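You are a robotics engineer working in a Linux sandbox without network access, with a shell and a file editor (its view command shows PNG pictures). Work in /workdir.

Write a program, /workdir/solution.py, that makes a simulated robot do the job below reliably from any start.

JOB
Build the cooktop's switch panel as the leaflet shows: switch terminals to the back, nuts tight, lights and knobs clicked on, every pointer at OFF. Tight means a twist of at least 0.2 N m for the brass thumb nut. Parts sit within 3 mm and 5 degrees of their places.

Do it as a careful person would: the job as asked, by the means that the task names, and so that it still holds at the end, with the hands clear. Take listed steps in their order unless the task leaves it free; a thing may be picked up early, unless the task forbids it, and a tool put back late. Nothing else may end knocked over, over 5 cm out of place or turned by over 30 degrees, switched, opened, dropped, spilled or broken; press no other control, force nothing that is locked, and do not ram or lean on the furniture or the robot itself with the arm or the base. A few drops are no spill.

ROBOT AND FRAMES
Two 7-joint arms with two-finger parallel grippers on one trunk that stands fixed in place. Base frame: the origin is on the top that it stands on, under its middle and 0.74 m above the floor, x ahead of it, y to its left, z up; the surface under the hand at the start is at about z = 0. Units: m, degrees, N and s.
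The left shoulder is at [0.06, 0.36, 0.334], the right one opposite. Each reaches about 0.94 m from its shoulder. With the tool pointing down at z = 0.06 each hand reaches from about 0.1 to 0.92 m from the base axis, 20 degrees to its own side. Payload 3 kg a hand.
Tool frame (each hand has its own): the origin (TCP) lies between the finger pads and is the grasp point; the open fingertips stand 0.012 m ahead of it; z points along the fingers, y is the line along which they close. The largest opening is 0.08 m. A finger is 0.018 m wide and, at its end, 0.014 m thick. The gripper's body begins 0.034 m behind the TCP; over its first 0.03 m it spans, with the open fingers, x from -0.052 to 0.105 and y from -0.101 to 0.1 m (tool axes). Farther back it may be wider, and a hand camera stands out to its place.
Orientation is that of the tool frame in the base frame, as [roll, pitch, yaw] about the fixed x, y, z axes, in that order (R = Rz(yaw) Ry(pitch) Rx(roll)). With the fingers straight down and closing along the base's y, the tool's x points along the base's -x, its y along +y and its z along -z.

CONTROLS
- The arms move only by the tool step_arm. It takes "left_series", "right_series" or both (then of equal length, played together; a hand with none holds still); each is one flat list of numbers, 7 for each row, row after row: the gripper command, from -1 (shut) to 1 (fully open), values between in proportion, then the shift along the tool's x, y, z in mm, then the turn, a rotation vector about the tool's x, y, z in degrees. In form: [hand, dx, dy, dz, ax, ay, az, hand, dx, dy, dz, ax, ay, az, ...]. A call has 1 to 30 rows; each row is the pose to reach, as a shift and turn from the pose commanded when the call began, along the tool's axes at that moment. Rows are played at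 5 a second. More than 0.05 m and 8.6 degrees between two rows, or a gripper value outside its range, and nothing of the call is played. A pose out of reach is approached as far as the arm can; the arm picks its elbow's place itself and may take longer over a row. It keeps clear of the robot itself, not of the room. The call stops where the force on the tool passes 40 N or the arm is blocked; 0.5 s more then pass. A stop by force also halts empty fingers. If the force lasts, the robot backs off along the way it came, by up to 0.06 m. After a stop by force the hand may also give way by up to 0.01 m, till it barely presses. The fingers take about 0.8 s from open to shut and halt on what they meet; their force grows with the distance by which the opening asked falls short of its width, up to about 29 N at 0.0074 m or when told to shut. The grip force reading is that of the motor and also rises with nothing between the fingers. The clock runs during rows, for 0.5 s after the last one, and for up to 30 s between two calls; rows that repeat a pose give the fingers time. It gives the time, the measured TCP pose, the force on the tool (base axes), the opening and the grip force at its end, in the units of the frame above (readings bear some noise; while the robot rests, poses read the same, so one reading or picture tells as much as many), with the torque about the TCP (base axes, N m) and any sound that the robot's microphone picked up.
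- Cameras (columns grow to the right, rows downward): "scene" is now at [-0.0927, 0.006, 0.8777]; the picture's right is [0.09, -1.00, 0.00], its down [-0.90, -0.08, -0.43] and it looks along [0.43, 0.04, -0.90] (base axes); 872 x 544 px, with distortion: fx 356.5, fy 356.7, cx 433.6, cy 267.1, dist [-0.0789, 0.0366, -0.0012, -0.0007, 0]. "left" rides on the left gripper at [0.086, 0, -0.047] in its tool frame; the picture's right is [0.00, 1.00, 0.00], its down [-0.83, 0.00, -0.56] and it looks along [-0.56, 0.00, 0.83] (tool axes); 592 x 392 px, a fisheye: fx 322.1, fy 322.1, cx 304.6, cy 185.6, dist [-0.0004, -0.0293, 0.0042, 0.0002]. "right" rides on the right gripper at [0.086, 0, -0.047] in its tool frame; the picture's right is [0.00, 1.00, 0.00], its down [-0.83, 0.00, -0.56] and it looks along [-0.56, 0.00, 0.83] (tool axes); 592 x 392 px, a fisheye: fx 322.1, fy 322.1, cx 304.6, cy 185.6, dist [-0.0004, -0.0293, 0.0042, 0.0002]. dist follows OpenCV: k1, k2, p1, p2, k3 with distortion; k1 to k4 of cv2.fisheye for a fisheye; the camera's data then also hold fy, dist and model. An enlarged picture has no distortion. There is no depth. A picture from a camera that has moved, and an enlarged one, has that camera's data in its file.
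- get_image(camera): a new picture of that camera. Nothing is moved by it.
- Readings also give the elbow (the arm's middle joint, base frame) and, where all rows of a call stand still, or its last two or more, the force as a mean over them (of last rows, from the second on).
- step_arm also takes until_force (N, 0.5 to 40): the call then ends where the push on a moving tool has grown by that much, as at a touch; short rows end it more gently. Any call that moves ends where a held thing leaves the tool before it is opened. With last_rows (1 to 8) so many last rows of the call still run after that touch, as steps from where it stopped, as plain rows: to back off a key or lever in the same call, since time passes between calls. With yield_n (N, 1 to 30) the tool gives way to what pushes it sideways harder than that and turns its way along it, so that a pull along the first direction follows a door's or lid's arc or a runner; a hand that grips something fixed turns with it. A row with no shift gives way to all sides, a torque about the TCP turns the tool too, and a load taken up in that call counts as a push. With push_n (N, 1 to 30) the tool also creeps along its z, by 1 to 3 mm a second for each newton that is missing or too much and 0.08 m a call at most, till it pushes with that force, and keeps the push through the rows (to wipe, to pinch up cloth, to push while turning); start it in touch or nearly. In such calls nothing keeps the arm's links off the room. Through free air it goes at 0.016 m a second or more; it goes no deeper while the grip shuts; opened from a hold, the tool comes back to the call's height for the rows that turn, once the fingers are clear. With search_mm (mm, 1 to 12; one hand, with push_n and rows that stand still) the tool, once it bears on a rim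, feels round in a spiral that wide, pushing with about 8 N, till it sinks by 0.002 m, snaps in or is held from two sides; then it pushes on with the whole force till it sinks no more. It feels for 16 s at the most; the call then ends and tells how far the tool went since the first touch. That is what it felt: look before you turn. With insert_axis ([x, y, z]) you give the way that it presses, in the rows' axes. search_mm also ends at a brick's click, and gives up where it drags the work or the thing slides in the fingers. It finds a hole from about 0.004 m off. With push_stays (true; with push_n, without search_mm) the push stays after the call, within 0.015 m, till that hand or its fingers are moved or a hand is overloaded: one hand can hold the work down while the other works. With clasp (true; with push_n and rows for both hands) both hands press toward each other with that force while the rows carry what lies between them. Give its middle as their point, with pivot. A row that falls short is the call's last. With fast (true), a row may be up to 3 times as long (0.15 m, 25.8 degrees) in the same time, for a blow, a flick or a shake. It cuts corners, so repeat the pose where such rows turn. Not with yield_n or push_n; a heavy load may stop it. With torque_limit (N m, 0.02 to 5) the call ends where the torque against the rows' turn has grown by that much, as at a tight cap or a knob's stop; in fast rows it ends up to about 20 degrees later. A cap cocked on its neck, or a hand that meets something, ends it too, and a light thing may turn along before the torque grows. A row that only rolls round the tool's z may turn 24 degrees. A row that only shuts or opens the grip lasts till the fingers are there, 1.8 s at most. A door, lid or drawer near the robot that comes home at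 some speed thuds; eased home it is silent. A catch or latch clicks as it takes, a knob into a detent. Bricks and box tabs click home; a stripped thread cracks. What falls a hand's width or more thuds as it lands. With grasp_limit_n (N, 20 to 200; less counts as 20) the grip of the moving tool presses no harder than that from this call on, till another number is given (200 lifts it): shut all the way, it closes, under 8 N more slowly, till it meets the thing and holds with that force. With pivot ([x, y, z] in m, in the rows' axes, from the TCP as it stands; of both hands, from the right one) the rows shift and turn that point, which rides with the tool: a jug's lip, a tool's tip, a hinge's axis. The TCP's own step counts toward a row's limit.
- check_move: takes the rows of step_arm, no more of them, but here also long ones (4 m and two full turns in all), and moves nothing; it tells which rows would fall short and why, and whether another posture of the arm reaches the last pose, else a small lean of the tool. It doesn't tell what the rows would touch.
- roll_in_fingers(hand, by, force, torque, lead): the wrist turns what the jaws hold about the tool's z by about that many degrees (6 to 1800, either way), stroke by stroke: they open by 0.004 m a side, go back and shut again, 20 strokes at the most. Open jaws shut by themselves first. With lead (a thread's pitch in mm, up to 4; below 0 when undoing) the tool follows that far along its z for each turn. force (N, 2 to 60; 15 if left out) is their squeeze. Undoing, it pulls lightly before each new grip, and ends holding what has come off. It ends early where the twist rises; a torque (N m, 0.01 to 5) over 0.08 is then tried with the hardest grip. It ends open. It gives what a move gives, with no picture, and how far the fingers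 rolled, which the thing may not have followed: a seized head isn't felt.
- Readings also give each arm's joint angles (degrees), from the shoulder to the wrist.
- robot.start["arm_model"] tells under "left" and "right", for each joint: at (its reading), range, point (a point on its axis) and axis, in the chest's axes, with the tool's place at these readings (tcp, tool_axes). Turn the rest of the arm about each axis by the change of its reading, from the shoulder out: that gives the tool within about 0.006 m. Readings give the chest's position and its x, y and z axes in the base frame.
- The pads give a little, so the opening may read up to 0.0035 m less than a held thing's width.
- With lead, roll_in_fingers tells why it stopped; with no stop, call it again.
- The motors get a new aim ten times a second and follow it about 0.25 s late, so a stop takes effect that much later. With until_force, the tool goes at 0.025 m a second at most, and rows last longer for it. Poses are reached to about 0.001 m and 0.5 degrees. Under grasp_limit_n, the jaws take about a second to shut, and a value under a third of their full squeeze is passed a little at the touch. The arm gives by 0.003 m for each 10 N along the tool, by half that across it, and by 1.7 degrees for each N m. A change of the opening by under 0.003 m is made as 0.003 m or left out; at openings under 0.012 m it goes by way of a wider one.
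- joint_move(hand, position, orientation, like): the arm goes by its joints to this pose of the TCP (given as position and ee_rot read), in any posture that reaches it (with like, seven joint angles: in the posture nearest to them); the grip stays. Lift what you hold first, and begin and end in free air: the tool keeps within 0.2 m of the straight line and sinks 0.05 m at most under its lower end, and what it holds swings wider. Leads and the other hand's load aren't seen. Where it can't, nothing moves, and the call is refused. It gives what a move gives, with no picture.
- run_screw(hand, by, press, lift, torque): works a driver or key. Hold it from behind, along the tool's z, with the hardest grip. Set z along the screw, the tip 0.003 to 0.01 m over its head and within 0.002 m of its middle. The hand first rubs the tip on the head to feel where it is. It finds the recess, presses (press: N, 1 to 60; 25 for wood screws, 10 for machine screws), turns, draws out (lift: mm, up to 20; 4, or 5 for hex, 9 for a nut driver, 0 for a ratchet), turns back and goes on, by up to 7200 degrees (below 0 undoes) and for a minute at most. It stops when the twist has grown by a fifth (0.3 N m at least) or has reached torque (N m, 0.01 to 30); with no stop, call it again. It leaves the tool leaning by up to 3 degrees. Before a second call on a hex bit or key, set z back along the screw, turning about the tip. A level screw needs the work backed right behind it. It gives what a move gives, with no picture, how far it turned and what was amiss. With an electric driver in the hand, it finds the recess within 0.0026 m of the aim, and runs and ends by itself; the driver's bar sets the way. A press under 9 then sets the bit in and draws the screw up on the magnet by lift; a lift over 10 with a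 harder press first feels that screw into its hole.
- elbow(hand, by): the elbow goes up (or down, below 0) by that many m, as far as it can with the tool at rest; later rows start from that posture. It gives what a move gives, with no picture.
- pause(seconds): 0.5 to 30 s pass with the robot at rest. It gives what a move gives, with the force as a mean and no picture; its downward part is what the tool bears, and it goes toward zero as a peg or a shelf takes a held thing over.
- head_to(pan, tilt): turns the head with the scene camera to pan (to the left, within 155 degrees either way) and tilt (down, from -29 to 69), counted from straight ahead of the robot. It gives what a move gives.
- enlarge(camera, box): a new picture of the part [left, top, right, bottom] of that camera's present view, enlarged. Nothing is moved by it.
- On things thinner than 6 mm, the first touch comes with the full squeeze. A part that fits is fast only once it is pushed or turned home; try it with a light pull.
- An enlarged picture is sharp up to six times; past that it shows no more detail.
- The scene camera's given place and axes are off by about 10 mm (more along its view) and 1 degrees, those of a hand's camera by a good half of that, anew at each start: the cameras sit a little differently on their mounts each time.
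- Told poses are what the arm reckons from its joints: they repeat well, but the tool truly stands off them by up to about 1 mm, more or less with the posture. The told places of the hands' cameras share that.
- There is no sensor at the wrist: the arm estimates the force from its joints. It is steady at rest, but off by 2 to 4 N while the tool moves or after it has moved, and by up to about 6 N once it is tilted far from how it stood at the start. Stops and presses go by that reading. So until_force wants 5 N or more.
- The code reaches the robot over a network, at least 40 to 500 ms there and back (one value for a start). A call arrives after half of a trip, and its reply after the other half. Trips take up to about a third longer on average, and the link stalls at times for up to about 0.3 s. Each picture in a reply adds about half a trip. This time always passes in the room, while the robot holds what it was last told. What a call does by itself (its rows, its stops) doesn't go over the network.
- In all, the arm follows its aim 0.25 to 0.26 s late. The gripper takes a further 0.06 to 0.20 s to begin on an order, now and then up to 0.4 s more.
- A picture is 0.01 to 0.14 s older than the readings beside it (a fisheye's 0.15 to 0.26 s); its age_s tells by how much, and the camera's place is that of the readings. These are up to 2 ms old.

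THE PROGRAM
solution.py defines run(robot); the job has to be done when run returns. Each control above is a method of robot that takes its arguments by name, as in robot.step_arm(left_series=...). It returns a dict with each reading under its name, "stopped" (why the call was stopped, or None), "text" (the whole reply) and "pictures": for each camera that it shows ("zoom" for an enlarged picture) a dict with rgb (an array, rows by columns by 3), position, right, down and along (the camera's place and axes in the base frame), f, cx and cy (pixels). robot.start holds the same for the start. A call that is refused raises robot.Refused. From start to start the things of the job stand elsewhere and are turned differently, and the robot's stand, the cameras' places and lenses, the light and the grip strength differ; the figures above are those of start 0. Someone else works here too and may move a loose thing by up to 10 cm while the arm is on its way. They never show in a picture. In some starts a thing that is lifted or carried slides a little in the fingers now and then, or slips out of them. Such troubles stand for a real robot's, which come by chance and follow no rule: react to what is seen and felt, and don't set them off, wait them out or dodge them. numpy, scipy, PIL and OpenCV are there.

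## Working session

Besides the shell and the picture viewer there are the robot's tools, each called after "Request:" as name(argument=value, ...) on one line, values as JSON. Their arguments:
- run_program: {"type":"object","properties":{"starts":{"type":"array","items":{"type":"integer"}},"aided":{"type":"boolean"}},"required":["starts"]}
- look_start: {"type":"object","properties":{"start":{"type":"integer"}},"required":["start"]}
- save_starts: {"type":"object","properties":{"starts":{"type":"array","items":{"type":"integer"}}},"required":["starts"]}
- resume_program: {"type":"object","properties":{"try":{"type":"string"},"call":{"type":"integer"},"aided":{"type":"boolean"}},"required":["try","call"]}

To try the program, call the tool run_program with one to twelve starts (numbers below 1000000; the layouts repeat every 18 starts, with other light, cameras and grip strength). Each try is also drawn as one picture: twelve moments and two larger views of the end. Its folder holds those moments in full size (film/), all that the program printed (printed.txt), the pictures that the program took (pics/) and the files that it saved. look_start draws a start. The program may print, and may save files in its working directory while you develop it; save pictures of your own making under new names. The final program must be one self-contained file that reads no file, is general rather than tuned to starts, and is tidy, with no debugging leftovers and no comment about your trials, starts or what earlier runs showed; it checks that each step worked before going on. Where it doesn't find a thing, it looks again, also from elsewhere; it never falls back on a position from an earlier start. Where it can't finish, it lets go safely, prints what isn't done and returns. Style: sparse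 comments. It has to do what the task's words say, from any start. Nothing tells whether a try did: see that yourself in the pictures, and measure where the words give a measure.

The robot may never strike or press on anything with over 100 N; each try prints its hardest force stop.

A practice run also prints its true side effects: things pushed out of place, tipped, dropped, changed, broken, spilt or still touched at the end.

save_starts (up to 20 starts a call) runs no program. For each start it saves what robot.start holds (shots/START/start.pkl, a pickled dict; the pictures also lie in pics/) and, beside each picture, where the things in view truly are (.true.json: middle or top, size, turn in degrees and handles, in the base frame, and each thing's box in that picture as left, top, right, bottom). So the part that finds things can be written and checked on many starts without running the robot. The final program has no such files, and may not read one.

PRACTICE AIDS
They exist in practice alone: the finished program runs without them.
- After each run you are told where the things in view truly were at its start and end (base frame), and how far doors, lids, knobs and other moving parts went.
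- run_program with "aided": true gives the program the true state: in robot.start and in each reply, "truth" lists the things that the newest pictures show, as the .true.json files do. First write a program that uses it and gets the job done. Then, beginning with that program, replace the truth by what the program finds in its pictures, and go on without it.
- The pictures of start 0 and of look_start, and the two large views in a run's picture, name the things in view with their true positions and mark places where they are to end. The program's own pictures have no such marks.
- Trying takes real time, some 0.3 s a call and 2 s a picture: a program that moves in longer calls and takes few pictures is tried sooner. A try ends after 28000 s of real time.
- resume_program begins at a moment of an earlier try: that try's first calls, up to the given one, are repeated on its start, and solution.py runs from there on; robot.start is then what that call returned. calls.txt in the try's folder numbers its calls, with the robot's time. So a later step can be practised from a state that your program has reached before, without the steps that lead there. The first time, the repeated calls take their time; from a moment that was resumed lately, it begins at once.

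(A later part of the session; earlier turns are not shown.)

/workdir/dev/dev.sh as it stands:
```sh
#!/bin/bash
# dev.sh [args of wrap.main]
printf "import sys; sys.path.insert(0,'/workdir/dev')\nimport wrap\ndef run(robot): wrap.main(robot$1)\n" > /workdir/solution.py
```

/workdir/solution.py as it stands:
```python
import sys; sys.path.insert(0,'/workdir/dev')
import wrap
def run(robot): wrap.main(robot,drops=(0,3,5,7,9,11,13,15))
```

```bash
cd /workdir; cat dev/job.py
```

```text
from sight import *


# ---------------------------------------------------------------- assembly

class Step:
    """A part's seat in the panel's frame.

    Heights over the seat: rise, where the part is still clear; stop, where the hand lets go, within slack.
    """

    def __init__(self, name, seat, rise, stop, slack):
        self.name, self.kind, self.seat = name, KINDS[name], shift(*seat)
        self.rise, self.stop, self.slack = rise, stop, slack

    def __str__(self):
        return f"the {self.name} at {self.seat[1, 3]:+.0f} mm"


STEPS = ([Step(f"{colour} switch", (0, y, 15.1), 14, 0, 2) for colour, y in zip(["brown", "white"] * 2, SEATS)]
         + [Step("plate", (0, 0, 41.7), 29, 0, 1.5)]
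         + [Step("nut", (0, y, 44.7), 17, 6, 2.5) for y in POSTS]
         + [Step(f"{colour} light", (17, y, 44.7), 18, 8.5, 2) for colour, y in LAMPS.items()]
         + [Step("ring", (0, y, 44.7), 26, 0, 1.3) for y in SEATS]
         + [Step("knob", (0, y, 54), 17, 1.3, 3) for y in SEATS])
RUN_DOWN = 2200  # the turn that takes a nut from the start of its thread to the plate
TORQUE = 0.28


class Load:
    """A part in a hand: held is its pose in the tool's frame; staging, if any, where it is to be put down."""

    def __init__(self, arm, part, grasp):
        self.arm, self.part, self.grasp, self.held = arm, part, grasp, inv(grasp.pose)
        self.gap = self.seen = self.support = self.staging = None
        self.failures = 0

    def __enter__(self):
        self.before = self.arm.body
        self.arm.bear(carry(self.held, self.part.kind.cloud[::5]))

    def __exit__(self, *_):
        self.arm.body = self.before

    def gone(self):
        return self.arm.gap < 2 or abs(self.arm.gap - self.gap) > (3 if self.staging is None else 6)

    def attitude(self):
        """The cost and the pose at the origin in which the hand best leaves the part on the bench."""
        kind = self.part.kind
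        if not self.part.stray and kind is not LIGHT:
            return 0, np.eye(4)
        options = []
        for lean in range(-40, 60, 5):
            tool = DOWN @ turn("y", lean)
            pose = tool @ self.held
            height = -carry(pose, kind.cloud)[:, 2].min()
            fall = max(1 - height - hand_height(tool, self.grasp.width + 7), 0)
            options.append((4 * kind.unrest(pose) + 12 * fall + abs(lean), shift(*-pose[:2, 3], height + fall) @ pose))
        return min(options, key=lambda option: option[0])


class Job(Sight):
    def __init__(self, robot):
        super().__init__(robot)
        self.load = self.placed = None
        self.lost, self.doubts = {}, []

    def seat(self, arm, step):
        return self.panels.get(arm.side, self.panel.pose) @ step.seat

    # Choosing

    def way_to_seat(self, load, step, cloud):
        ways = []
        with load:
            for yaw in range(0, 360, 15 if load.part.kind is LYING_LIGHT else 30) if step.kind.symmetric else [0]:
                goal = self.seat(load.arm, step) @ shift(z=step.stop) @ turn("z", yaw)
                tool = goal @ inv(load.held @ load.part.kind.body)
                ways.append(self.way_to(load.arm, tool, load.grasp.width + 7, cloud, step.rise - step.stop))
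        return cheapest(ways)

    def pickups(self, part, fitting, bound):
        """Loads and the ways to them, as long as their cost can be under a bound."""
        clouds = {True: self.cloud(part), False: self.cloud()}
        grasps = [(grasp.cost + (not fitting) * Load(None, part, grasp).attitude()[0], grasp)
                  for grasp in part.grasps() if grasp.fits >= fitting]
        for cost, grasp in sorted(grasps, key=lambda entry: entry[0]):
            for arm in self.arms if cost < bound() else ():
                way = self.way_to(arm, part.pose @ grasp.pose, grasp.opening, clouds[grasp.fits])
                if way:
                    way.cost += cost
                    yield Load(arm, part, grasp), way

    def direct(self, parts, step):
        """The easiest way to take one of the parts straight to its seat: cost, load and way to it."""
        best, seats = (np.inf, None, None), {}
        for part in parts:
            for load, way in self.pickups(part, True, lambda: best[0]):
                if way.cost < best[0]:
                    key = (load.arm, part.kind, None if part.kind.symmetric else load.grasp)
                    if key not in seats:
                        seats[key] = self.way_to_seat(load, step, self.cloud(part))
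                    if seats[key] and way.cost + seats[key].cost < best[0]:
                        best = (way.cost + seats[key].cost, load, way)
        return best

    def free_spots(self, part):
        """Spots of the open bench, the handiest first."""
        spots = carry(self.panel.pose, area((-200, 200), (-500, 400), 0, 40))
        room = cKDTree(self.cloud(part)[:, :2]).query(spots[:, :2])[0] - norm(part.kind.half)
        reach = np.array([norm(spots[:, :2] - arm.shoulder[:2], axis=1) for arm in self.arms])
        cost = (0.3 * norm(spots[:, :2] - part.spot, axis=1) + 0.2 * norm(spots[:, :2] - self.panel.spot, axis=1)
                + abs(reach - 470).min(0) + 2 * np.maximum(100 - room, 0))
        usable = (room > 30) & (reach.min(0) > 220) & (norm(spots, axis=1) > 200)
        return spots[usable][np.argsort(cost[usable])][:30]

    def way_to_bench(self, load, pose):
        with load:
            return self.way_to(load.arm, pose @ inv(load.held), load.grasp.width + 7, self.cloud(load.part))

    def stagings(self, load):
        """Poses in which the load can be put down, and the ways there."""
        attitude = load.attitude()[1]
        for spot in self.free_spots(load.part):
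            poses = [shift(*spot) @ turn("z", yaw) @ attitude for yaw in range(0, 360, 45)]
            ways = [(pose, way) for pose in poses for way in [self.way_to_bench(load, pose)] if way]
            yield from sorted(ways, key=lambda entry: entry[1].cost)[:4]

    def indirect(self, parts, step):
        """A load that is to be put down on the open bench to be grasped anew, and the way to it."""
        pickups = []
        for part in parts:
            for pickup in self.pickups(part, False, lambda: min([way.cost for _, way in pickups] + [np.inf]) + 25):
                pickups.append(pickup)
        for load, way in sorted(pickups, key=lambda pickup: pickup[1].cost)[:8]:
            costs = []
            for pose, down in itertools.islice(self.stagings(load), 12):
                again = load.part.stray or load.part.kind is LIGHT
                onward = 0 if again else self.direct([Part(load.part.kind, pose)], step)[0]
                costs.append((onward + down.cost + 4 * len(costs), pose))
            cost, load.staging = min(costs, key=lambda entry: entry[0], default=(np.inf, None))
            if cost < np.inf:
                return load, way
        return None, None

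    # Handling

    def look_again(self, load, way):
        """Looks at a part from above it; gives the way's poses as they follow from that."""
        arm, part, grasp = load.arm, load.part, load.grasp
        name, expected, radius = part.name, part.pose, 130 if part.kind is PLATE else 80
        self.grip(arm, 80)
        if part not in self.note(self.look(arm, expected[:3, 3], (radius, radius, 15)), part.spot, radius + 40):
            self.lose(part, expected)
            raise Trouble(f"the {name} is not where it was")
        tool = part.pose @ grasp.pose
        if part.name != name or max(apart(way.poses[-1], tool)) > 12:
            raise Trouble(f"the {name} lies otherwise than thought")
        poses = [shift(*(pose - way.poses[-1])[:3, 3]) @ tool for pose in way.poses]
        if not (self.hand_clear(poses, grasp.opening, self.cloud(part)) and self.reachable(arm, poses[1:])):
            if max(apart(way.poses[-1], tool)) < 2:
                self.barred.append(way)
            raise Trouble(f"the way to the {name} is not clear")
        return poses

    def pick(self, load, way, step):
        arm, part, grasp = load.arm, load.part, load.grasp
        self.prepare(arm, part)
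        self.make_room(arm, self.seat(arm, step) if load.staging is None else load.staging)
        self.enter(way)
        poses = way.poses if part.stray else self.look_again(load, way)
        self.grip(arm, grasp.opening)
        arm.retreat = poses[1::-1]
        if self.glide(arm, poses[1]) and self.glide(arm, poses[2], speed=25, until_force=10):
            self.grip(arm, 0)
        if not (2 < arm.gap < grasp.opening - 2 if load.staging is not None else abs(arm.gap + 1 - grasp.width) < 2.5):
            self.grip(arm, grasp.opening)
            self.barred.append(way)
            if part.stray:
                self.lose(part, part.pose)
            raise Trouble(f"the fingers did not get hold of the {part.name}")
        load.held[[0, 2], 3] = (inv(arm.pose) @ part.pose)[[0, 2], 3]
        self.load, load.gap = load, arm.gap
        self.parts.remove(part)
        if part.kind is PLATE and not part.stray and part.pose[2, 3] > 8:
            self.parts.append(Part(REST, shift(z=-16) @ part.pose, fixed=True))
        load.__enter__()
        if load.staging is None:
            view = self.see_load()
            pose, load.support = fit([view], part.kind, part.pose, (3, 1, 2, 1, 2, 1), arm.pose @ shift(z=8.4))
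            load.seen = inv(arm.pose) @ pose
            self.report(locals())
        self.glide(arm, shift(z=12) @ arm.aim, speed=40)

    def lose(self, part, pose):
        self.parts = [other for other in self.parts if other is not part]
        self.lost[part.name] = pose @ part.kind.body

    def feel(self):
        load = self.load
        if load.gone():
            raise Trouble(f"the {load.part.name} slipped out of the fingers")

    def see_load(self):
        arm, kind = self.load.arm, self.load.part.kind
        radius = min(norm(kind.half) + 12, 110)
        return self.look(arm, carry(arm.pose @ self.load.held, kind.centre), (radius, radius, min(radius, 30)))

    def check_load(self):
        """Measures how the part has slid in the fingers since the last look; gives the distance."""
        self.feel()
        load, tool, view = self.load, self.load.arm.pose, self.see_load()
        freedoms = [(1, 0.6, 1, 0, 0, 0), (6, 0.6, 10, 0, 0, 0), (6, 0.6, 10, 0, 20, 0)]
        fits = [fit([view], load.part.kind, tool @ load.seen, freedom, tool @ shift(z=8.4)) for freedom in freedoms]
        handicaps = (0, 0.06, 0.1 if load.part.kind is PLATE else 0.35)
        pose, support = fits[np.argmax(np.subtract([support for _, support in fits], handicaps))]
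        slide = twist(untwist(inv(tool) @ pose @ inv(load.seen)) * [1, 0, 1, 1, 1, 1])
        self.report(locals())
        if support < 0.5 * load.support:
            load.part.stray = True
            raise Trouble(f"the {load.part.name} sits askew in the fingers")
        length, angle = apart(load.held, slide @ load.held)
        if max(length, angle) > 0.8:
            load.held, load.seen = slide @ load.held, slide @ load.seen
        if angle > 5:
            raise Trouble(f"the {load.part.name} has turned in the fingers")
        return length

    def report(self, a): pass

    def bring(self, way):
        """Carries the load to the way: low and level if the arm can, so that it cannot fall far."""
        arm, other = way.arm, self.other(way.arm)
        self.feel()
        if self.parking(other, way.poses[-1][:3, 3]) is not other.joints:
            self.withdraw(arm)
            self.make_room(arm, way.poses[-1])
        known = [part.name for part in [*self.parts, self.load.part]]
        unknown = [KINDS[name].height for name, count in NEEDED.items() if known.count(name) < count]
        floor = max([0 if HOLDER.name in known else HOLDER.height, *unknown])
        line = self.low_line(way, min(norm(self.load.part.kind.half), 35), floor)
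        if line:
            arm.retreat = []
            if not self.glide(arm, *line, speed=120):
                self.barred.append(way)
                raise Trouble(f"the {arm.side} arm was stopped on its way")
        else:
            self.withdraw(arm)
            self.enter(way)
        arm.retreat = way.poses[1::-1]

    def release(self):
        arm = self.load.arm
        self.grip(arm, max(self.load.grasp.width, self.load.gap + 1) + 8)
        arm.bear([])
        self.load = None
        self.withdraw(arm)

    def set_down(self):
        load, part = self.load, self.load.part
        pose = load.staging
        way = pose is not None and self.way_to_bench(load, pose)
        if not way:
            pose, way = next(self.stagings(load), (None, None))
        if not way:
            raise Trouble(f"there is no room to put the {part.name} down")
        self.bring(way)
        self.glide(load.arm, way.poses[1], shift(z=12) @ way.poses[2], speed=60)
        self.glide(load.arm, shift(z=-3) @ way.poses[2], speed=15, until_force=5)
        self.feel()
        if part.stray or part.kind is LIGHT:
            self.lose(part, pose)
        else:
            part.pose = pose
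            self.parts.append(part)
        self.release()

    def lower(self, step, goal):
        """Feeds the part in, feeling for the seat if it stops short."""
        load, arm = self.load, self.load.arm

        def short():
            return (arm.pose @ load.held)[2, 3] - goal[2, 3] > step.slack

        tool = goal @ inv(load.held)
        if not self.glide(arm, shift(z=step.rise - step.stop) @ tool, speed=60):
            raise Trouble(f"the hand did not get over the seat of {step}")
        self.glide(arm, shift(z=0 if step.kind is LIGHT else -1.5) @ tool, speed=12, until_force=6)
        if short() and self.check_load() > 2.5 and short():
            raise Trouble(f"{step} slid on its way in")
        for _ in range(2):
            if short():
                self.press(arm, 8, search_mm=4, insert_axis=(-arm.aim[2, :3]).tolist())
        self.feel()
        if short():
            raise Trouble(f"{step} did not go in")

    def twist_home(self, arm):
        """Turns a nut with the hardest grip till the pads slip; True if it took the torque."""
        for _ in range(3):
            self.glide(arm, arm.aim @ turn("z", -45))
            end = arm.aim @ turn("z", 45)
            self.grip(arm, 0)
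            tight = not self.glide(arm, end, speed=25, torque_limit=TORQUE) and "torque" in self.stopped
            self.glide(arm, end, speed=60, torque_limit=2 * TORQUE)
            self.grip(arm, 38)
            if tight:
                return True
        return False

    def roll(self, arm, angle, **options):
        """Rolls the nut in the fingers; gives how far."""
        reply = self.call("roll_in_fingers", hand=arm.side, by=angle, **options)
        arm.aim, arm.opening = arm.pose, arm.gap
        return abs(reply.get("fingers rolled") or 0)

    def tighten(self, step):
        """Runs the nut down and makes it tight; one that jams early or never bites is undone again."""
        load, arm = self.load, self.load.arm
        rolled, felt = 0, False
        for _ in range(9):
            height = max(step.stop - rolled / 360, 0) + load.grasp.pose[2, 3]
            self.grip(arm, 38)
            self.glide(arm, pose_of(carry(self.seat(arm, step), (0, 0, height)), arm.aim[:3, :3]), speed=15)
            if (felt or rolled >= RUN_DOWN) and self.twist_home(arm):
                if rolled > 0.7 * RUN_DOWN:
                    return
                break
            rolled += self.roll(arm, min(max(RUN_DOWN - rolled, 360), 1800), lead=1, torque=0.15)
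            felt = bool(self.stopped)
        rolled = min(rolled, RUN_DOWN) + 360
        for _ in range(4):
            rolled -= self.roll(arm, -min(max(rolled, 30), 1800), lead=-1, force=40)
            if rolled < 30 or arm.gap < load.gap + 2:
                break
        self.grip(arm, 0)
        load.part.stray = True
        raise Trouble(f"{step} did not get tight")

    def push_home(self, arm):
        self.press(arm, 30, rows=10)
        if not self.snapped:
            self.glide(arm, shift(z=-4) @ arm.aim, speed=5, until_force=8)
            self.glide(arm, shift(z=-12) @ arm.aim, speed=5, until_force=34)

    def place(self, step):
        load, arm = self.load, self.load.arm
        way = self.way_to_seat(load, step, self.cloud())
        load.failures += 1
        if not way:
            raise Trouble(f"the {arm.side} arm does not get to the seat of {step}")
        self.bring(way)
        goal, self.snapped = way.poses[-1] @ load.held, False
        self.check_load()
        self.lower(step, goal)
        if step.kind is NUT:
            self.tighten(step)
        if step.kind is KNOB:
            self.push_home(arm)
        self.placed = Part(step.kind, self.panel.pose @ step.seat, load.part.colour, fixed=True)
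        self.parts.append(self.placed)
        self.release()

    def click(self, step):
        """Presses the placed part home with shut fingers."""
        cloud, touch = self.cloud(self.placed), shift(z=step.kind.height + 12) @ DOWN
        way = cheapest(self.way_to(arm, self.seat(arm, step) @ turn("z", yaw) @ touch, 0, cloud, 16)
                       for arm in self.arms if arm.side in self.panels for yaw in ANY_YAW)
        if not way:
            raise Trouble(f"no hand gets to {step}")
        self.enter(way)
        self.barred.append(way)
        self.grip(way.arm, 0)
        way.arm.retreat = way.poses[1::-1]
        self.glide(way.arm, way.poses[1])
        self.glide(way.arm, way.poses[2], speed=15, until_force=5)
        self.push_home(way.arm)
        self.withdraw(way.arm)

    def confirm(self, step):
        """Checks by eye that the placed part sits in its seat."""
        part, kind = self.placed, step.kind
        arm = min(self.arms, key=lambda arm: norm(arm.pose[:2, 3] - part.spot))
        seat = self.seat(arm, step)

        def seated(pose):
            off = inv(seat) @ pose
            return norm(off[:3, 3]) < 2.8 and (tilt(off) < 8 if kind.symmetric else apart(seat, pose)[1] < 4.5)

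        self.grip(arm, 80)
        radius = min(norm(kind.half) + 12, 130)
        with contextlib.suppress(Trouble):
            view = self.look(arm, carry(seat, kind.centre), (radius, radius, 20))
            view.screens += [solid for other in self.parts if other.fixed and other not in (part, self.panel)
                             for solid in other.solids if solid.vertices()[:, 2].max() > seat[2, 3] + 5]
            pose, support = fit([view], kind, seat, leeway(kind, 2.5, 5))
            self.report(locals())
            if support > 0.4 and seated(pose):
                return
        self.parts.remove(part)
        found = self.examine(step.name, carry(seat, kind.centre), seat)
        if seated(found.pose) if found else kind is NUT or self.snapped:
            self.parts = [other for other in self.parts if other is not found] + [part]
            return
        self.placed, self.lost[step.name] = None, seat
        raise Trouble(f"{step} does not sit right")

    def recover(self):
        """Gets the hands clear after a mishap."""
        load = self.load
        if load and load.gone():
            self.lose(load.part, load.arm.pose @ load.held)
            self.release()
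        for arm in self.arms:
            self.withdraw(arm)

    @contextlib.contextmanager
    def retrying(self):
        try:
            yield
        except Trouble as trouble:
            print(f"Trying again: {trouble}.")
            with contextlib.suppress(Trouble):
                self.recover()

    def take(self, step):
        def loose():
            return [part for part in self.parts if part.name == step.name and not part.fixed]

        if self.missing(step.name) and (step.name in self.lost or not loose()):
            self.search(step.name, self.lost.pop(step.name, None))
        self.lost.pop(step.name, None)
        if not loose():
            raise LookupError(f"no {step.name} was found")
        strays = [part for part in loose() if part.stray]
        _, load, way = self.direct([] if strays else loose(), step)
        if not load:
            load, way = self.indirect(strays or loose(), step)
        if not load:
            self.barred = []
            for part in strays or loose():
                self.lose(part, part.pose)
            raise Trouble(f"no way was found to take the {step.name}")
        self.pick(load, way, step)

    def do(self, step):
        self.barred, self.placed, presses = [], None, 0
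        for _ in range(40):
            load = self.load
            with self.retrying():
                if self.placed and step.kind in (LIGHT, KNOB) and not self.snapped and presses < 3:
                    presses += 1
                    self.click(step)
                elif self.placed:
                    self.confirm(step)
                    if step.kind in (LIGHT, KNOB) and not self.snapped:
                        self.doubts.append(f"{step} was not heard to click")
                    return
                elif not load:
                    presses = 0
                    self.take(step)
                elif load.staging is not None or load.part.stray or load.failures > 2:
                    self.set_down()
                else:
                    self.place(step)
        raise LookupError(f"{step} could not be fitted")

    def fetch_early(self, part):
        """Moves a part to the open bench if it would be hard to get at once the panel is built up."""
        index = max(i for i, step in enumerate(STEPS) if step.name == part.name)
        self.parts += [Part(step.kind, self.panel.pose @ step.seat, fixed=True) for step in STEPS[:index]]
        easy = self.direct([part], STEPS[index])[1]
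        del self.parts[-index:]
        for _ in range(4):
            with self.retrying():
                if not (easy or self.load) and part in self.parts:
                    load, way = self.indirect([part], STEPS[index])
                    if load:
                        self.pick(load, way, STEPS[index])
                if self.load:
                    self.set_down()
                return

    def begin(self):
        unseen = self.orient()
        self.sweep(unseen[unseen[:, 0] > 90], list(NEEDED), 8)
        for part in [part for part in self.parts if part.name in NEEDED and part.kind not in (SWITCH, PLATE)]:
            if norm(self.panel.cloud[:, :2] - part.spot, axis=1).min() < 110:
                self.fetch_early(part)

    def finish(self):
        """Puts down what is still held, and takes the hands clear."""
        for action in (self.recover, self.set_down, self.release, self.stow):
            with contextlib.suppress(Trouble):
                if self.load or action in (self.recover, self.stow):
                    action()


def run(robot):
    job, left = Job(robot), list(STEPS)
    try:
        job.begin()
        while left:
            job.do(left[0])
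            left.pop(0)
    except (Trouble, LookupError) as trouble:
        print(f"Giving up: {trouble}.")
    job.finish()
    for doubt in job.doubts:
        print(f"Not sure: {doubt}.")
    print("Not done: " + ", ".join(map(str, left)) + "." if left else "The switch panel is built.")
```

```bash
cd /workdir; cat dev/sight.py
```

```text
from view import *


# ----------------------------------------------------------------- looking

NEEDED = {"brown switch": 2, "white switch": 2, "plate": 1, "nut": 2, "red light": 1, "orange light": 1,
          "ring": 4, "knob": 4}
LOOSE = [(SWITCH, 0), (PLATE, 16), (NUT, 0), (RING, 0), (KNOB, 0), (LYING_LIGHT, 0), (HOLDER, 0)]
HOLES = [shift(0, y, 20) for y in (-22, 22)]
KINDS = {name: kind for name in NEEDED for kind in (SWITCH, PLATE, NUT, LIGHT, RING, KNOB) if kind.name in name}
TELLTALES = {NUT: "brass", RING: "black", LIGHT: "lamp"}
SURE, LIKELY = 0.8, 0.55  # scores of a part that is located in several views
SKINS = {SWITCH: "solid", PLATE: "grey", KNOB: "grey", **TELLTALES}


def leeway(kind, length, angle):
    """A twist within the plane that a part rests on."""
    round_ = kind.symmetric and kind is not LYING_LIGHT
    return length, length, 0, 0, 0, 0 if round_ else min(angle, 100 * length / np.ptp(kind.cloud[:, 1]))


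def overlap(a, b):
    return any((abs(carry(inv(p.pose), q.pose[:3, 3])[:2] - p.kind.middle) < p.kind.half + 5).all()
               for p, q in ((a, b), (b, a))) and {a.kind, b.kind} not in ({HOLDER, LIGHT}, {PLATE, REST})


def recognise(view, kind, pose):
    """The part that a likely pose shows, fitted to its edges."""
    pose, support = fit([view], kind, pose, leeway(kind, 3, 10))
    place = np.array([[*pose[:2, 3], heading(pose[:3, 0]) + yaw] for yaw in (0, 90, 180, 270)])
    scores = view.likeness(kind, place, pose[2, 3])
    if kind is SWITCH:
        fits = [fit([view], kind, pose @ turn("z", yaw), leeway(kind, 1.5, 3)) for yaw in (0, 90, 180, 270)]
        best = np.argmax(scores * [share for _, share in fits])
        (pose, support), scores = fits[best], scores[best:]
    if not leeway(kind, 1, 1)[5]:
        pose = shift(*pose[:3, 3])
    part = Part(kind, pose, score=np.sqrt(scores[0]) * support)
    if kind is SWITCH:
        housing = np.vstack([kind.looks[1][2]] + [around((-22, 22), (-20, 20), 4) + [0, 0, z] for z in (8, 14, 20)])
        housing = housing[~np.any([s.hides(carry(inv(pose), view.pose[:3, 3]), housing) for s in kind.solids], 0)]
        tint = view.tint(carry(pose, housing)) - view.tint(carry(pose, around((-40, 40), (-40, 40), 4)))
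        part.colour = "white" if tint @ (-2, 2, 1) > 0.1 else "brown"
    elif kind in (LIGHT, LYING_LIGHT):
        part.colour = "red" if view.share("red", carry(pose, kind.looks[0][2])) > 0.5 else "orange"
    return part


class Sight(Planner):
    """Keeps track of where the parts are."""

    def __init__(self, robot):
        super().__init__(robot)
        self.lenses, self.mounts, self.panels = {}, {}, {}
        self.errors = {camera: np.zeros(6) for camera in ("scene", "left", "right")}
        self.panel = self.leaflet = None
        self.examined = []

    def picture(self, camera):
        self.lenses[camera] = view = View(self.call("get_image", camera=camera)["pictures"][camera])
        view.pose = view.told @ twist(self.errors[camera])
        return view

    def look(self, arm, point, radii, screens=()):
        """An enlarged picture of a box around a point, from an arm's camera or else the head's."""
        camera = arm.side if arm else "scene"
        lens = self.lenses.get(camera) or self.picture(camera)
        if arm:
            lens.told = arm.pose @ self.mounts.setdefault(camera, inv(arm.pose) @ lens.told)
            screens = [*screens] + [box(*zip(low, high)).moved(arm.pose)
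                                    for low, high, _ in zip(*hand_boxes(arm.gap))][:6]
        corners = point + np.multiply(radii, list(itertools.product((-1, 0, 1), repeat=3)))
        pixels = np.clip(lens.project(corners, lens.told @ twist(self.errors[camera])), 0, lens.size)
        if np.ptp(pixels, axis=0).min() < 20:
            raise Trouble("what is to be looked at is out of view")
        frame = np.r_[pixels.min(0), pixels.max(0)].astype(int).tolist()
        view = View(self.call("enlarge", camera=camera, box=frame)["pictures"]["zoom"], screens)
        view.pose = view.told @ twist(self.errors[camera])
        return view

    def blocked(self, eye, points, postures):
        """Which points the robot's own body hides from an eye."""
        balls = np.vstack([POLE[:8, 1:5]] + [np.c_[arm.balls(joints), arm.body[:, 4]][arm.body[:, 0] < 7]
                                           for arm, joints in zip(self.arms, postures)])
        ways, to_balls = points - eye, balls[:, :3] - eye
        along = np.clip(ways @ to_balls.T / (ways ** 2).sum(1)[:, None], 0, 1)
        return (norm(along[..., None] * ways[:, None] - to_balls, axis=2) < balls[:, 3] + 8).any(1)

    def vantage(self, arms, point, distance, yaws, best_lean=10):
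        """The easiest way to point a hand at a point from a distance."""
        for leans in ((best_lean,), (-best_lean, 30), (45,)):
            ways = []
            for arm, yaw, lean in itertools.product(arms, yaws, leans):
                tool = shift(*point) @ turn("z", yaw) @ DOWN @ turn("y", lean) @ shift(z=-distance)
                way = arm.lowest(tool) > TRAVEL_FLOOR and self.way_along(arm, [tool])
                if way:
                    postures = [way.joints if a is arm else self.parking(a, tool[:3, 3]) for a in self.arms]
                    if not self.blocked(carry(tool, (86, 0, -47)), np.array([point]), postures)[0]:
                        way.cost += 0.15 * abs(way.joints - arm.joints).max()
                        ways.append(way)
            if ways:
                return cheapest(ways)
        return None

    def correct(self, camera, sightings, pose, doubt):
        """Fits a camera's place on its mount, and the pose of what it saw, to traced edges."""
        def misfit(v):
            moved = pose @ shift(*v[6:8]) @ turn("z", v[8])
            return np.concatenate([v / doubt] + [view.misfit(traced, moved, view.told @ twist(v[:6]))
                                                 * 8 / np.sqrt(len(traced[0])) for view, traced in sightings])

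        v = least_squares(misfit, np.r_[self.errors[camera], 0, 0, 0]).x
        self.errors[camera] = v[:6]
        return pose @ shift(*v[6:8]) @ turn("z", v[8])

    def calibrate(self, arm, part):
        """Finds how the hand's camera sits by looking at a part from several sides; gives the part's pose."""
        pose, sightings = part.pose, []
        radii = np.r_[part.kind.half + 25, 20]
        for yaw in sorted(range(0, 360, 45), key=lambda yaw: (yaw + 45) % 360):
            count = len(sightings)
            aside = (0, 1, -1)[count % 3] * 0.3 * part.kind.half[1]
            way = self.vantage([arm], carry(pose, (0, aside, 15)), (110, 190)[count % 2] if count else 270, [yaw])
            try:
                if not way:
                    continue
                self.enter(way)
                view = self.look(arm, pose[:3, 3], np.minimum(radii, 110) if count else radii + 45)
            except Trouble:
                continue
            seen = pose
            if not count:
                hits = view.find(part.kind, *((c - 210, c + 210) for c in pose[:2, 3]), pose[2, 3])
                seen = next((hit for score, hit in hits if score > 0.1 and apart(hit, pose)[0] < 90), pose)
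            seen, _ = fit([view], part.kind, seen, np.add(leeway(part.kind, 9, 6), (0, 0, 9, 0, 0, 0)))
            seen, support = fit([view], part.kind, seen, (1.5, 1.5, 1.5, 1, 1, 1))
            if support > 0.45:
                sightings.append((view, view.trace(part.kind, seen)))
                if not count:
                    pose = shift(*seen[:2, 3], pose[2, 3]) @ turn("z", heading(seen[:3, 0]))
                pose = self.correct(arm.side, sightings, pose, [6, 6, 6, 0.6, 0.6, 0.6, 99, 99, 99])
        return pose if len(sightings) > 2 else None

    def prepare(self, arm, part=None):
        """Calibrates an arm's camera before its first use: on the panel if it gets there, else on a part."""
        if arm.side in self.panels:
            return
        seen = self.calibrate(arm, self.panel)
        if seen is None and (part is None or self.calibrate(arm, part) is None):
            raise Trouble(f"the {arm.side} camera could not be calibrated")
        self.panels[arm.side] = self.panel.pose if seen is None else seen

    def stow(self):
        for arm in sorted(self.arms, key=lambda arm: arm.parked):
            self.travel(arm, STOWED)

    def find_panel(self):
        self.stow()
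        for pan, tilt in ((-10, 62), (-35, 60), (20, 64), (-10, 50)):
            self.call("head_to", pan=pan, tilt=tilt)
            hits = self.picture("scene").find(PANEL, (0, 700), (-1000, 1000))
            if hits and hits[0][0] > 0.06:
                view = self.look(None, hits[0][1][:3, 3], (130, 230, 20))
                pose, support = fit([view], PANEL, hits[0][1], leeway(PANEL, 5, 2))
                if support > 0.4:
                    self.panel = Part(PANEL, pose, fixed=True)
                    self.parts.append(self.panel)
                    return view.trace(PANEL, pose), view
        raise Trouble("the panel was not found")

    def find_leaflet(self, view):
        view.pose = view.told @ twist(self.errors["scene"])
        guess = np.r_[carry(self.panel.pose, (260, 0, 0))[:2], heading(self.panel.pose[:3, 0])]
        (x, y, yaw), _ = best_of(lambda places: view.likeness(LEAFLET, places, 0), guess, (130, 190, 20), 6000, 5)
        self.leaflet = fit([view], LEAFLET, shift(x, y) @ turn("z", yaw), leeway(LEAFLET, 8, 2))[0]
        self.furnish(self.panel.pose, self.leaflet)

    def orient(self):
        """Finds the panel, and by it how the head's camera sits."""
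        traced, view = self.find_panel()
        self.find_leaflet(self.lenses["scene"])
        tiles = self.tiles()
        arms = sorted(self.arms, key=lambda arm: abs(norm(self.panel.spot - arm.shoulder[:2]) - 480))
        self.prepare(arms[0])
        self.panel.pose = self.panels[arms[0].side]
        if norm(self.panel.spot - arms[1].shoulder[:2]) < 780:
            with contextlib.suppress(Trouble):
                self.prepare(arms[1])
        self.correct("scene", [(view, traced)], self.panel.pose, [10, 10, 12, 1, 1, 0.6, 0.2, 0.2, 0.05])
        self.find_leaflet(self.lenses["scene"])
        return self.survey(tiles)

    def tiles(self):
        centres = carry(self.panel.pose, [(x, y, 0) for y in (0, 330, -400) for x in (190, -130)])
        return [(self.look(None, centre, (225, 230, 10)), centre) for centre in centres]

    def survey(self, tiles):
        """Notes what the head's pictures show; gives the spots of the bench that they leave unseen."""
        for view, centre in tiles:
            view.pose = view.told @ twist(self.errors["scene"])
            self.note(view, centre, 260)
        spots = self.spots()
        hidden = [self.blocked(view.pose[:3, 3], spots + step, [STOWED] * 2) for step in circle(25, 0, count=4)]
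        return spots[np.any(hidden, 0)]

    def spots(self):
        spots = carry(self.panel.pose, area(WORK_X, WORK_Y, 0, 30))
        return spots[np.min([norm(spots[:, :2] - arm.shoulder[:2], axis=1) for arm in self.arms], 0) > 105]

    def on_bench(self, point):
        x, y, _ = carry(inv(self.panel.pose), point)
        depth, side, _ = carry(inv(self.leaflet), point)
        return (WORK_X[0] - 30 < x < WORK_X[1] + 50 and WORK_Y[0] < y < WORK_Y[1] + 80
                and (depth < 0 or abs(side) > 210))

    def note(self, view, centre, radius):
        """Updates the list of parts from a picture; gives those that it shows."""
        xs, ys = ((c - radius, c + radius) for c in centre[:2])
        hits = [(kind, Part(kind, pose)) for kind, z in LOOSE + [(PLATE, 0)] * bool(view.screens)
                for score, pose in view.find(kind, xs, ys, z) if score > 0.2]
        seen = [recognise(view, kind, hit.pose) for kind, hit in hits
                if self.on_bench(hit.pose[:3, 3])
                and not any((p.fixed or p.stray) and overlap(p, hit) for p in self.parts)]
        for holder in [p for p in seen + self.parts if p.kind is HOLDER and p.score > 0.35]:
            for hole in (holder.pose @ hole for hole in HOLES):
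                if view.share("lamp", carry(hole, LIGHT.looks[0][2])) > 0.4:
                    seen.append(recognise(view, LIGHT, hole))
        shown = []
        for part in sorted(seen, key=lambda part: -part.score):
            if part.score < 0.35 or any(overlap(part, other) for other in shown):
                continue
            rivals = [other for other in self.parts if overlap(part, other)]
            same = next((other for other in rivals if other.kind is part.kind), None)
            if same and (view.screens or part.score > same.score):
                same.pose, same.colour, same.score = part.pose, part.colour, part.score
            elif not same and all(part.score > other.score for other in rivals):
                self.parts = [other for other in self.parts if other not in rivals] + [part]
                same = part
            shown += [same] if same else []
        self.parts = [part for part in self.parts if part.fixed or part in shown
                      or norm(part.spot - centre[:2]) > radius or not self.gone(view, part)]
        return shown

    def gone(self, view, part):
        """Whether a hand's picture shows bare bench in place of a part."""
        points = carry(part.pose, part.kind.looks[0][2])
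        return (view.screens and part.kind is not HOLDER and not part.stray and not view.hidden(points).any()
                and view.shows(view.project(points), 20).all() and view.share("wood", points) > 0.8)

    def missing(self, *names):
        return any(sum(part.name == name for part in self.parts) < NEEDED[name] for name in names)

    def evidence(self, view, name):
        """For each pixel: up to 1 where something unknown shows, -1 on bare bench, 0 where that cannot be told."""
        kind, wood = KINDS[name], view.colours["wood"]
        known = view.silhouette(self.scenery + [solid for part in self.parts for solid in part.solids])
        alike = view.silhouette(view.screens + [s for part in self.parts if part.kind is kind for s in part.solids])
        telltale = ramp(view.colours[TELLTALES[kind]], 0.4, 0.9) if kind in TELLTALES else 0
        odd = np.maximum(telltale, 0.4 if kind in TELLTALES else 1)
        return np.where(alike, 0, np.where(known, telltale - 0.5 * wood, odd * (1 - wood) - wood)).astype(np.float32)

    def suspects(self, views, name, centre, radius, heights):
        """Points where pictures show something unknown of a part's size, the likeliest first."""
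        ticks = [np.arange(c - radius, c + radius, 2.0) for c in centre[:2]]
        grid = np.stack(np.meshgrid(*ticks, heights), -1).transpose(2, 0, 1, 3)
        maps, size = [self.evidence(view, name) for view in views], min(norm(KINDS[name].half), 26)
        blobs = []
        for level in grid:
            plan = np.mean([np.nan_to_num(view.sample(m, level)) for view, m in zip(views, maps)], 0).clip(0)
            blobs.append(cv2.GaussianBlur(plan, (0, 0), size / 4) - cv2.GaussianBlur(plan, (0, 0), size * 0.7))
        level, blobs = np.argmax(blobs, 0), np.max(blobs, 0)
        rows, columns = np.nonzero((blobs > 0.1) & (blobs == cv2.dilate(blobs, np.ones((15, 15)))))
        points = grid[level[rows, columns], rows, columns][np.argsort(-blobs[rows, columns])]
        hidden = self.blocked(views[0].pose[:3, 3], points, [arm.joints for arm in self.arms])
        return [point for point in points[~hidden] if self.on_bench(point)]

    def locate(self, views, name, point, guess):
        """The best pose for a part that lies anyhow near a point, and how well it matches."""
        kind, things = KINDS[name], cKDTree(self.cloud())
        maps = [self.evidence(view, name) for view in views]
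        cloud = np.vstack([solid.filling() for solid in kind.solids if solid.top > solid.low]) - kind.centre
        cloud = cloud[::len(cloud) // 150 + 1]
        swing = np.minimum(1000 / np.ptp(cloud, axis=0)[[1, 0, 1]], 16)

        def inside(trials):
            points = cloud @ Rotation.from_rotvec(-trials[:, 3:], degrees=True).as_matrix() + trials[:, None, :3]
            seen = np.mean([np.nan_to_num(view.sample(m, points)).mean(1) for view, m in zip(views, maps)], 0)
            return seen + 0.05 * np.minimum(points[..., 2].min(1), 0)

        def refined(middle):
            pose = middle @ shift(*-kind.centre)
            for scale in (1, 0.4):
                pose, support = fit(views, kind, pose, scale * np.r_[4, 4, 4, swing], pose @ shift(*kind.centre))
            middle = pose @ shift(*kind.centre)
            return support + 0.3 * inside(untwist(middle)[None])[0], middle

        def judged(middle):
            part = Part(kind, middle @ shift(*-kind.centre))
            lowest, skin = part.cloud[:, 2].min(), carry(part.pose, kind.solids[0].filling())
            if lowest < -3 or min(lowest, things.query(part.cloud)[0].min() - 4) > 3:
                return part.pose, 0
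            score = np.mean([fit([view], kind, part.pose, (0.7, 0.7, 0.7, 0, 0, 0))[1] * view.explained(m, part.solids)
                             * ramp(view.share(SKINS[kind], skin), 0, 0.25) for view, m in zip(views, maps)])
            return part.pose, score + 0.3 * inside(untwist(middle)[None])[0]

        seeds = [best_of(inside, np.r_[suspect, v], (8, 8, 8, 50, 50, 50), 150, 14, 0.8)
                 for suspect in self.suspects(views, name, point, 80, np.arange(5, 76, 6.0))[:2]
                 for v in Rotation.random(24, 0).as_rotvec(degrees=True)]
        starts = [twist(seed) for seed, _ in sorted(seeds, key=lambda seed: -seed[1])[:14]]
        if guess is not None:
            middle = guess @ shift(*kind.centre)
            starts += [middle] + [shift(*self.random.normal(0, 10, 2), -self.random.uniform(0, middle[2, 3])) @ middle
                                  @ twist(np.r_[0, 0, 0, self.random.normal(0, swing)]) for _ in range(8)]
        for view in views:
            view.screens += [solid for part in self.parts for solid in part.solids if solid.top > solid.low
                             and norm(solid.vertices() - point, axis=1).min() < 70 + 130 * (part.kind is PLATE)]
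        best, found = (None, 0), []
        for _ in range(5):
            found = sorted(found + [refined(start) for start in starts], key=lambda hit: -hit[0])
            found = [hit for i, hit in enumerate(found)
                     if all(max(apart(hit[1], other[1]) / np.array([2, 8])) > 1 for other in found[:i])][:4]
            best = max([best] + [judged(middle) for _, middle in found], key=lambda hit: hit[1])
            if best[1] > SURE or not found:
                break
            flips = [np.eye(4)] * 2 + [turn(axis, angle) for axis, angle in (("z", 90), ("z", 180), ("x", 180))]
            starts = [middle @ twist(self.random.normal(0, np.r_[4, 4, 4, 0.8 * swing])) @ flip
                      for _, middle in found[:3] for flip in flips]
        return best

    def examine(self, name, point, guess=None):
        """Looks at a point from three sides, and gives the part of that name if it lies there."""
        kind, views = KINDS[name], []
        radius = 190 if kind is PLATE else 70
        for yaw in (0, 120, 240):
            way = self.vantage(self.arms, point, 75 + radius, yaw + np.array([-30, 0, 30]), -12)
            with contextlib.suppress(Trouble):
                if way:
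                    self.enter(way)
                    self.grip(way.arm, 80)
                    views.append(self.look(way.arm, point, (radius, radius, 30)))
        pose, score = self.locate(views, name, point, guess) if len(views) > 1 else (None, 0)
        if score < LIKELY:
            return None
        if kind is RING and tilt(pose) > 90:
            pose = pose @ shift(z=8.3) @ turn("x", 180)
        if kind.unrest(pose) < 12 and carry(pose, kind.cloud)[:, 2].min() < (21 if kind is PLATE else 3):
            for view in views:
                for part in self.note(view, pose[:2, 3], 100 if kind is PLATE else 40):
                    if part.kind.name == kind.name and norm(part.spot - pose[:2, 3]) < 12:
                        part.colour = name.removesuffix(kind.name).strip()
                        return part
        if kind.symmetric:
            pose = pose @ turn("z", heading(pose[2]))
        if kind is LIGHT and kind.unrest(pose) < 30:
            kind, pose = LYING_LIGHT, pose @ inv(LYING)
        self.parts.append(Part(kind, pose, name.removesuffix(kind.name).strip(), stray=True))
        return self.parts[-1]

    def follow(self, view, name, centre, radius):
        """Examines what is unknown in a picture, as long as a part is missing."""
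        for point in self.suspects([view], name, centre, radius, [10.0])[:3]:
            if self.missing(name) and all(norm(point - other) > 30 for other in self.examined):
                self.examined.append(point)
                self.examine(name, point)

    def sweep(self, spots, names, views, lost=False):
        """Looks at spots of the bench with the hands' cameras till no part of these names is missing."""
        for _ in range(views):
            if not self.missing(*names) or not len(spots):
                break
            near = norm(spots[:, None] - spots, axis=2) < 130
            point = spots[near.sum(1).argmax()]
            done = norm(spots - point, axis=1) < 45
            way = self.vantage(self.arms, point, 240, self.random.uniform(0, 45) + np.arange(0, 360, 45))
            try:
                if way:
                    self.enter(way)
                    self.grip(way.arm, 80)
                    view = self.look(way.arm, point, (150, 150, 10))
                    around_ = [spots + step for step in circle(25, 10, count=4)]
                    done |= (norm(spots - point, axis=1) < 190) & np.all(
                        [view.shows(view.project(s)) & ~view.hidden(s)
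                         & ~self.blocked(view.pose[:3, 3], s, [arm.joints for arm in self.arms]) for s in around_], 0)
                    if lost:
                        self.follow(view, names[0], point, 220)
                    if self.missing(*names):
                        self.note(view, point, 220)
            except Trouble as trouble:
                print(f"A look failed: {trouble}.")
            spots = spots[~done]

    def search(self, name, last_seen):
        """Looks for a missing part: around its last pose, then from the head, then all over from the hands."""
        self.examined, spots = [], self.spots()
        if last_seen is not None:
            point = carry(last_seen, KINDS[name].centre) * [1, 1, 0.4]
            self.examine(name, point, last_seen)
            self.sweep(spots[norm(spots - point, axis=1) < 160], [name], 3, True)
        if self.missing(name):
            self.stow()
            tiles = self.tiles()
            for view, centre in tiles:
                self.follow(view, name, centre, 240)
            self.sweep(self.survey(tiles), [name], 8, True)
            self.sweep(spots, [name], 25, True)
```

```bash
cd /workdir; cat dev/wrap.py dev/build.py dev/ev.sh dev/lg.py; sed -n 350,368p dev/core.py
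```

```text
import sys,pickle,time,os,glob,traceback;sys.path.insert(0,'/workdir/dev')
import job,parts
from job import *
from tru import from_truth
np.set_printoptions(precision=2,suppress=True,linewidth=220)
ALL={n:k for n,k in vars(parts).items() if isinstance(k,Kind)}
def save(j,path):
    class P(pickle.Pickler):
        def persistent_id(s,o):
            if o is getattr(j,'robot',P): return 'robot'
            if isinstance(o,Kind): return next(n for n,k in ALL.items() if k is o)
            if isinstance(o,View): o.__dict__.pop('colours',None)
    P(open(path,'wb')).dump(vars(j) if isinstance(j,Job) else j)
def load(path,robot=0):
    class U(pickle.Unpickler):
        def persistent_load(s,i): return robot if i=='robot' else ALL[i]
    return U(open(path,'rb')).load()
class Dev(Job):
    n=0;clock=0;truth=None;k=0;troubles=0
    def log(s,*a): print('[%d %.0fs]'%(s.n,s.clock),*a,file=open('log.txt','a'))
    def call(s,control,**a):
        t=time.time();s.n+=1
        try: r=super().call(control,**a)
        except Trouble as e:
            s.n-=isinstance(e,Refusal);s.log('REFUSED' if isinstance(e,Refusal) else 'DROP',e,a.get('position') and np.array(a['position'])*1000,a.get('like') and np.round(a['like']),[x.pose[:3,3] for x in s.arms]);raise
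        s.clock=r.get('clock',s.clock);s.truth=r.get('truth',s.truth)
        arm=next((x for x in s.arms if a.get('hand')==x.side or x.side+'_series' in a),None)
        o={k:v for k,v in a.items() if 'series' not in k and k not in('position','orientation','like','hand')}
        if arm and control!='check_move':
            s.log(control,arm.side[0],o or '',arm.pose[:3,3].round(1),'gap %.1f'%arm.gap,'F',np.array(r[arm.side+'_ft_force']),'Tz',r[arm.side+'_torque'][2],(r['stopped'] or '')[:110].replace('the force on the tool changed by as much as was asked','TOUCH').split('; the comm')[0],
                  *[l for l in r['text'].split('\n') if 'heard' in l or 'slid' in l],'J%s'%arm.joints.round() if control=='joint_move' else '')
        elif control=='check_move':
            if 'fall short' in r['text']: s.log(control,r['text'][:300])
        else: s.log(control,o)
        if control=='roll_in_fingers': s.log('   rolled',r.get('fingers rolled'))
        if 'search_mm' in a: s.log('   TEXT',[l for l in r['text'].split('\n') if not l.startswith(('left_','right_','chest','head','clock'))])
        return r
    def true(s,kind,pose):
        if not s.truth: return ''
        T=[t for t in s.truth if kind.name in t['name']]
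        if not T: return ''
        mid=carry(pose,(*kind.middle,(kind.cloud[:,2].min()+kind.height)/2))
        t=min(T,key=lambda t:norm(np.array(t['centre'])*1000-mid))
        return 'true-est %s yaw %.1f'%((np.array(t['centre'])*1000-mid).round(1),(t['yaw']+90-heading(pose[:3,0])+180)%360-180)
    def say(s,*a): s.log('##',*a)
    def dump(s,tag,d):
        s.k+=1
        d={k:v for k,v in d.items() if k!='self'};v=d.get('view')
        if v is not None:
            import copy;v=d['view']=copy.copy(v);v.__dict__.pop('colours',None);v.smooth=None
        d["truth"]=s.truth;save(d,'%s_%04d.pkl'%(tag,s.n))
    def report(s,d):
        if 'load' in d:
            a=s.load.arm.pose@shift(z=8.4);k=s.load.part.kind;ref=s.load.arm.pose@(s.load.seen if 'fits' in d else s.load.held)
            s.say('LOAD' if 'fits' in d else 'GRASPED',s.load.part.name,*['%.2f %s'%(su,untwist(inv(a)@p@inv(ref)@a)[[0,1,2,4]].round(1)) for p,su in d.get('fits',[(d['pose'],s.load.support)])],s.true(k,s.load.arm.pose@s.load.held))
            s.dump('load',{k:d[k] for k in('load','view','pose')})
        else:
            s.say('SEATED',d['part'].name,'%.2f'%d['support'],untwist(inv(d['seat'])@d['pose']),s.true(d['part'].kind,d['seat']));s.dump('seat',{k:d[k] for k in('part','view','pose','seat')})
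    def pick(s,load,way,step):
        s.say('PICK',load.part.name,'stray'*load.part.stray,load.arm.side,load.part.spot,'cost %.0f'%way.cost,'' if load.staging is None else ('staging',load.staging[:2,3],'tilt %.0f'%tilt(load.staging)))
        return super().pick(load,way,step)
    def note(s,view,centre,radius):
        r=super().note(view,centre,radius)
        s.say('NOTE',*['| %s %s %.0f sc%.2f %s'%(p.name,p.pose[:3,3].round(),heading(p.pose[:3,0]),p.score,s.true(p.kind,p.pose) if view.screens and norm(p.spot-centre[:2])<25 else '') for p in r]);return r
    def prepare(s,arm,part=None):
        new=arm.side not in s.panels;super().prepare(arm,part)
        if new: s.say('CAL',arm.side,s.errors[arm.side],untwist(s.panels[arm.side]))
    def recover(s):
        s.troubles+=1
        if s.troubles>6: raise LookupError('too many troubles')
        s.say('RECOVER',sys.exc_info()[1]);return super().recover()
    def search(s,name,last):
        s.say('SEARCH',name,last is not None and last[:3,3]);s.checkpoint(s.index,'lost%d'%s.n);r=super().search(name,last);return r
    def sweep(s,spots,names,views,lost=False): return super().sweep(spots,names,min(views,4),lost)
    def locate(s,views,name,point,guess):
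        import copy
        V=[copy.copy(v) for v in views]
        for v in V: v.smooth=None;v.screens=list(v.screens)
        save(dict(views=V,name=name,point=point,guess=guess,parts=s.parts,scenery=s.scenery,panel=s.panel,leaflet=s.leaflet,arms=s.arms,truth=s.truth),'exam_%04d.pkl'%s.n)
        t=time.time();pose,sc=super().locate(views,name,point,guess)
        s.say('LOCATE',name,point.round(),len(views),'%.2f'%sc,pose is not None and (pose[:3,3].round(),'tilt %.0f'%tilt(pose)),'%.0fs'%(time.time()-t),s.truths(name));return pose,sc
    def truths(s,name): return [(t['centre'],t['tilt']) for t in s.truth or [] if KINDS[name].name in t['name'] and t['tilt']>5]
    def low_line(s,way,*a):
        r=super().low_line(way,*a);s.say('LINE',r and np.array([p[:3,3] for p in r[::len(r)//5+1]+r[-1:]]).round().astype(int).tolist());return r
    inject=None
    def bring(s,way):
        if s.inject is None or s.load.staging is not None or s.load.part.stray: return super().bring(way)
        f,s.inject=s.inject,None;arm=way.arm;s.make_room(arm,way.poses[-1])
        line=s.low_line(way,20,0)
        if not line: s.withdraw(arm);s.enter(way);line=[arm.aim]*3;f=1
        k=max(int(len(line)*f)-2,1);arm.retreat=[]
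        if k>1: s.glide(arm,*line[:k-1])
        a=s.series(arm,(line[k-1:]+line[-1:]*3)[:4]);r=np.reshape(a[arm.side+'_series'],(-1,7));r[:,0]=(arm.gap+7)/40-1;arm.opening=arm.gap+7
        s.call('step_arm',**{arm.side+'_series':r.ravel().tolist()});arm.aim=arm.pose;s.say('INJECTED',s.load.part.name,arm.pose[:3,3].round())
        raise Trouble('injected')
    def checkpoint(s,i,tag=None):
        s.call('pause',seconds=0.5);s.index=i;save(s,'state_%s.pkl'%(tag or '%02d'%i));s.say('CHECKPOINT',i,'call',s.n,time.strftime('%H:%M:%S'))
def main(robot,state=None,last=17,drops=(),seed=0):
    j=Dev(robot)
    if state:
        vars(j).update(load(state,robot))
        for a in j.arms: a.read(robot.start)
    else: j.begin();j.checkpoint(0)
    R=np.random.default_rng(seed+int(abs(j.panel.spot[1])))
    for i in range(j.index,last):
        try:
            j.troubles=0;j.inject=R.uniform(.15,1) if i in drops else None
            j.do(STEPS[i]);j.checkpoint(i+1)
        except Exception as e:
            j.say(traceback.format_exc());print('FAILED',i,repr(e));j.lost={}
            if j.load or not drops: break
            j.troubles=0;j.recover()
    if last==17: j.troubles=0;j.finish()
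    print('done at',j.clock,j.doubts)
import re,sys
out=[]
for n in 'core parts plan view sight job'.split():
    s=open('/workdir/dev/%s.py'%n).read()
    s=re.sub(r'^from \w+ import \*\n\n\n','',s,flags=re.M)
    s=re.sub(r'^ *self\.report\(locals\(\)\)\n','',s,flags=re.M)
    s=s.replace('    def report(self, a): pass\n\n','')
    out.append(s.rstrip('\n')+'\n')
s='\n\n'.join(out)
for i,l in enumerate(s.split('\n')):
    if len(l)>120: print('long',i+1,l[:60])
compile(s,'x','exec');open(sys.argv[1] if len(sys.argv)>1 else '/workdir/solution.py','w').write(s);print(s.count('\n'),'lines')
#!/bin/bash
# ev.sh RUN [pattern] [width]: the events of a run
for f in /workdir/runs/$1*/log.txt; do echo "== $f"; grep -E "${2:-RECOVER|LOCATE|INJECT|SEARCH|Error|stray}" $f | sed -E 's/  */ /g; s/\[ /[/g; s/\.([] ,])/\1/g; s/array//g; s/## //; s/np.float64//g' | cut -c1-${3:-150}; done
import sys,glob,re
# lg.py RUN FROM TO [width]: log lines of these calls, compact
f=glob.glob('/workdir/runs/%s*/log.txt'%sys.argv[1])[0];a,b=int(sys.argv[2]),int(sys.argv[3]);w=int(sys.argv[4]) if len(sys.argv)>4 else 200
for l in open(f):
    m=re.match(r'\[(\d+) ',l)
    if m and a<=int(m[1])<=b and 'enlarge' not in l:
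        l=re.sub(r'\s+',' ',l).replace('[ ','[').replace('. ',' ').replace('.]',']').replace("'",'').replace('step_arm','st').replace('joint_move','jm').replace('until_force','uf')
        l=re.sub(r'insert_axis: \[[^]]*\]','',l);l=re.sub(r'stopped in row \d+ \(\w+ hand\): ','',l)
        if 'jm' in l: l=re.sub(r'F \[.*Tz \S+','',l)
        print(l[:w])
        reply = None
        if depth == 3 or (stray < 130 and way[:, 2].min() > way[[0, -1], 2].min() - 30):
            angles = Rotation.from_matrix(pose[:3, :3]).as_euler("xyz", degrees=True)
            try:
                reply = self.call("joint_move", hand=arm.side, position=(pose[:3, 3] / 1000).tolist(),
                                  orientation=angles.tolist(), like=goal.tolist())
            except Refusal:
                if depth == 3:
                    if self.glide(arm, pose, speed=80):
                        return
                    raise
        if reply is None:
            self.swing(arm, (arm.joints + goal) / 2, None, depth + 1)
            return self.swing(arm, goal, pose, depth + 1)
        arm.aim = pose
        if reply["stopped"] or apart(arm.pose, pose)[0] > 4:
            arm.aim = arm.pose
            raise Trouble(f"the {arm.side} arm was stopped on its way: {reply['stopped']}")
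```

```bash
cd /workdir; dev/dev.sh ""; cat solution.py
```

```text
import sys; sys.path.insert(0,'/workdir/dev')
import wrap
def run(robot): wrap.main(robot)
```

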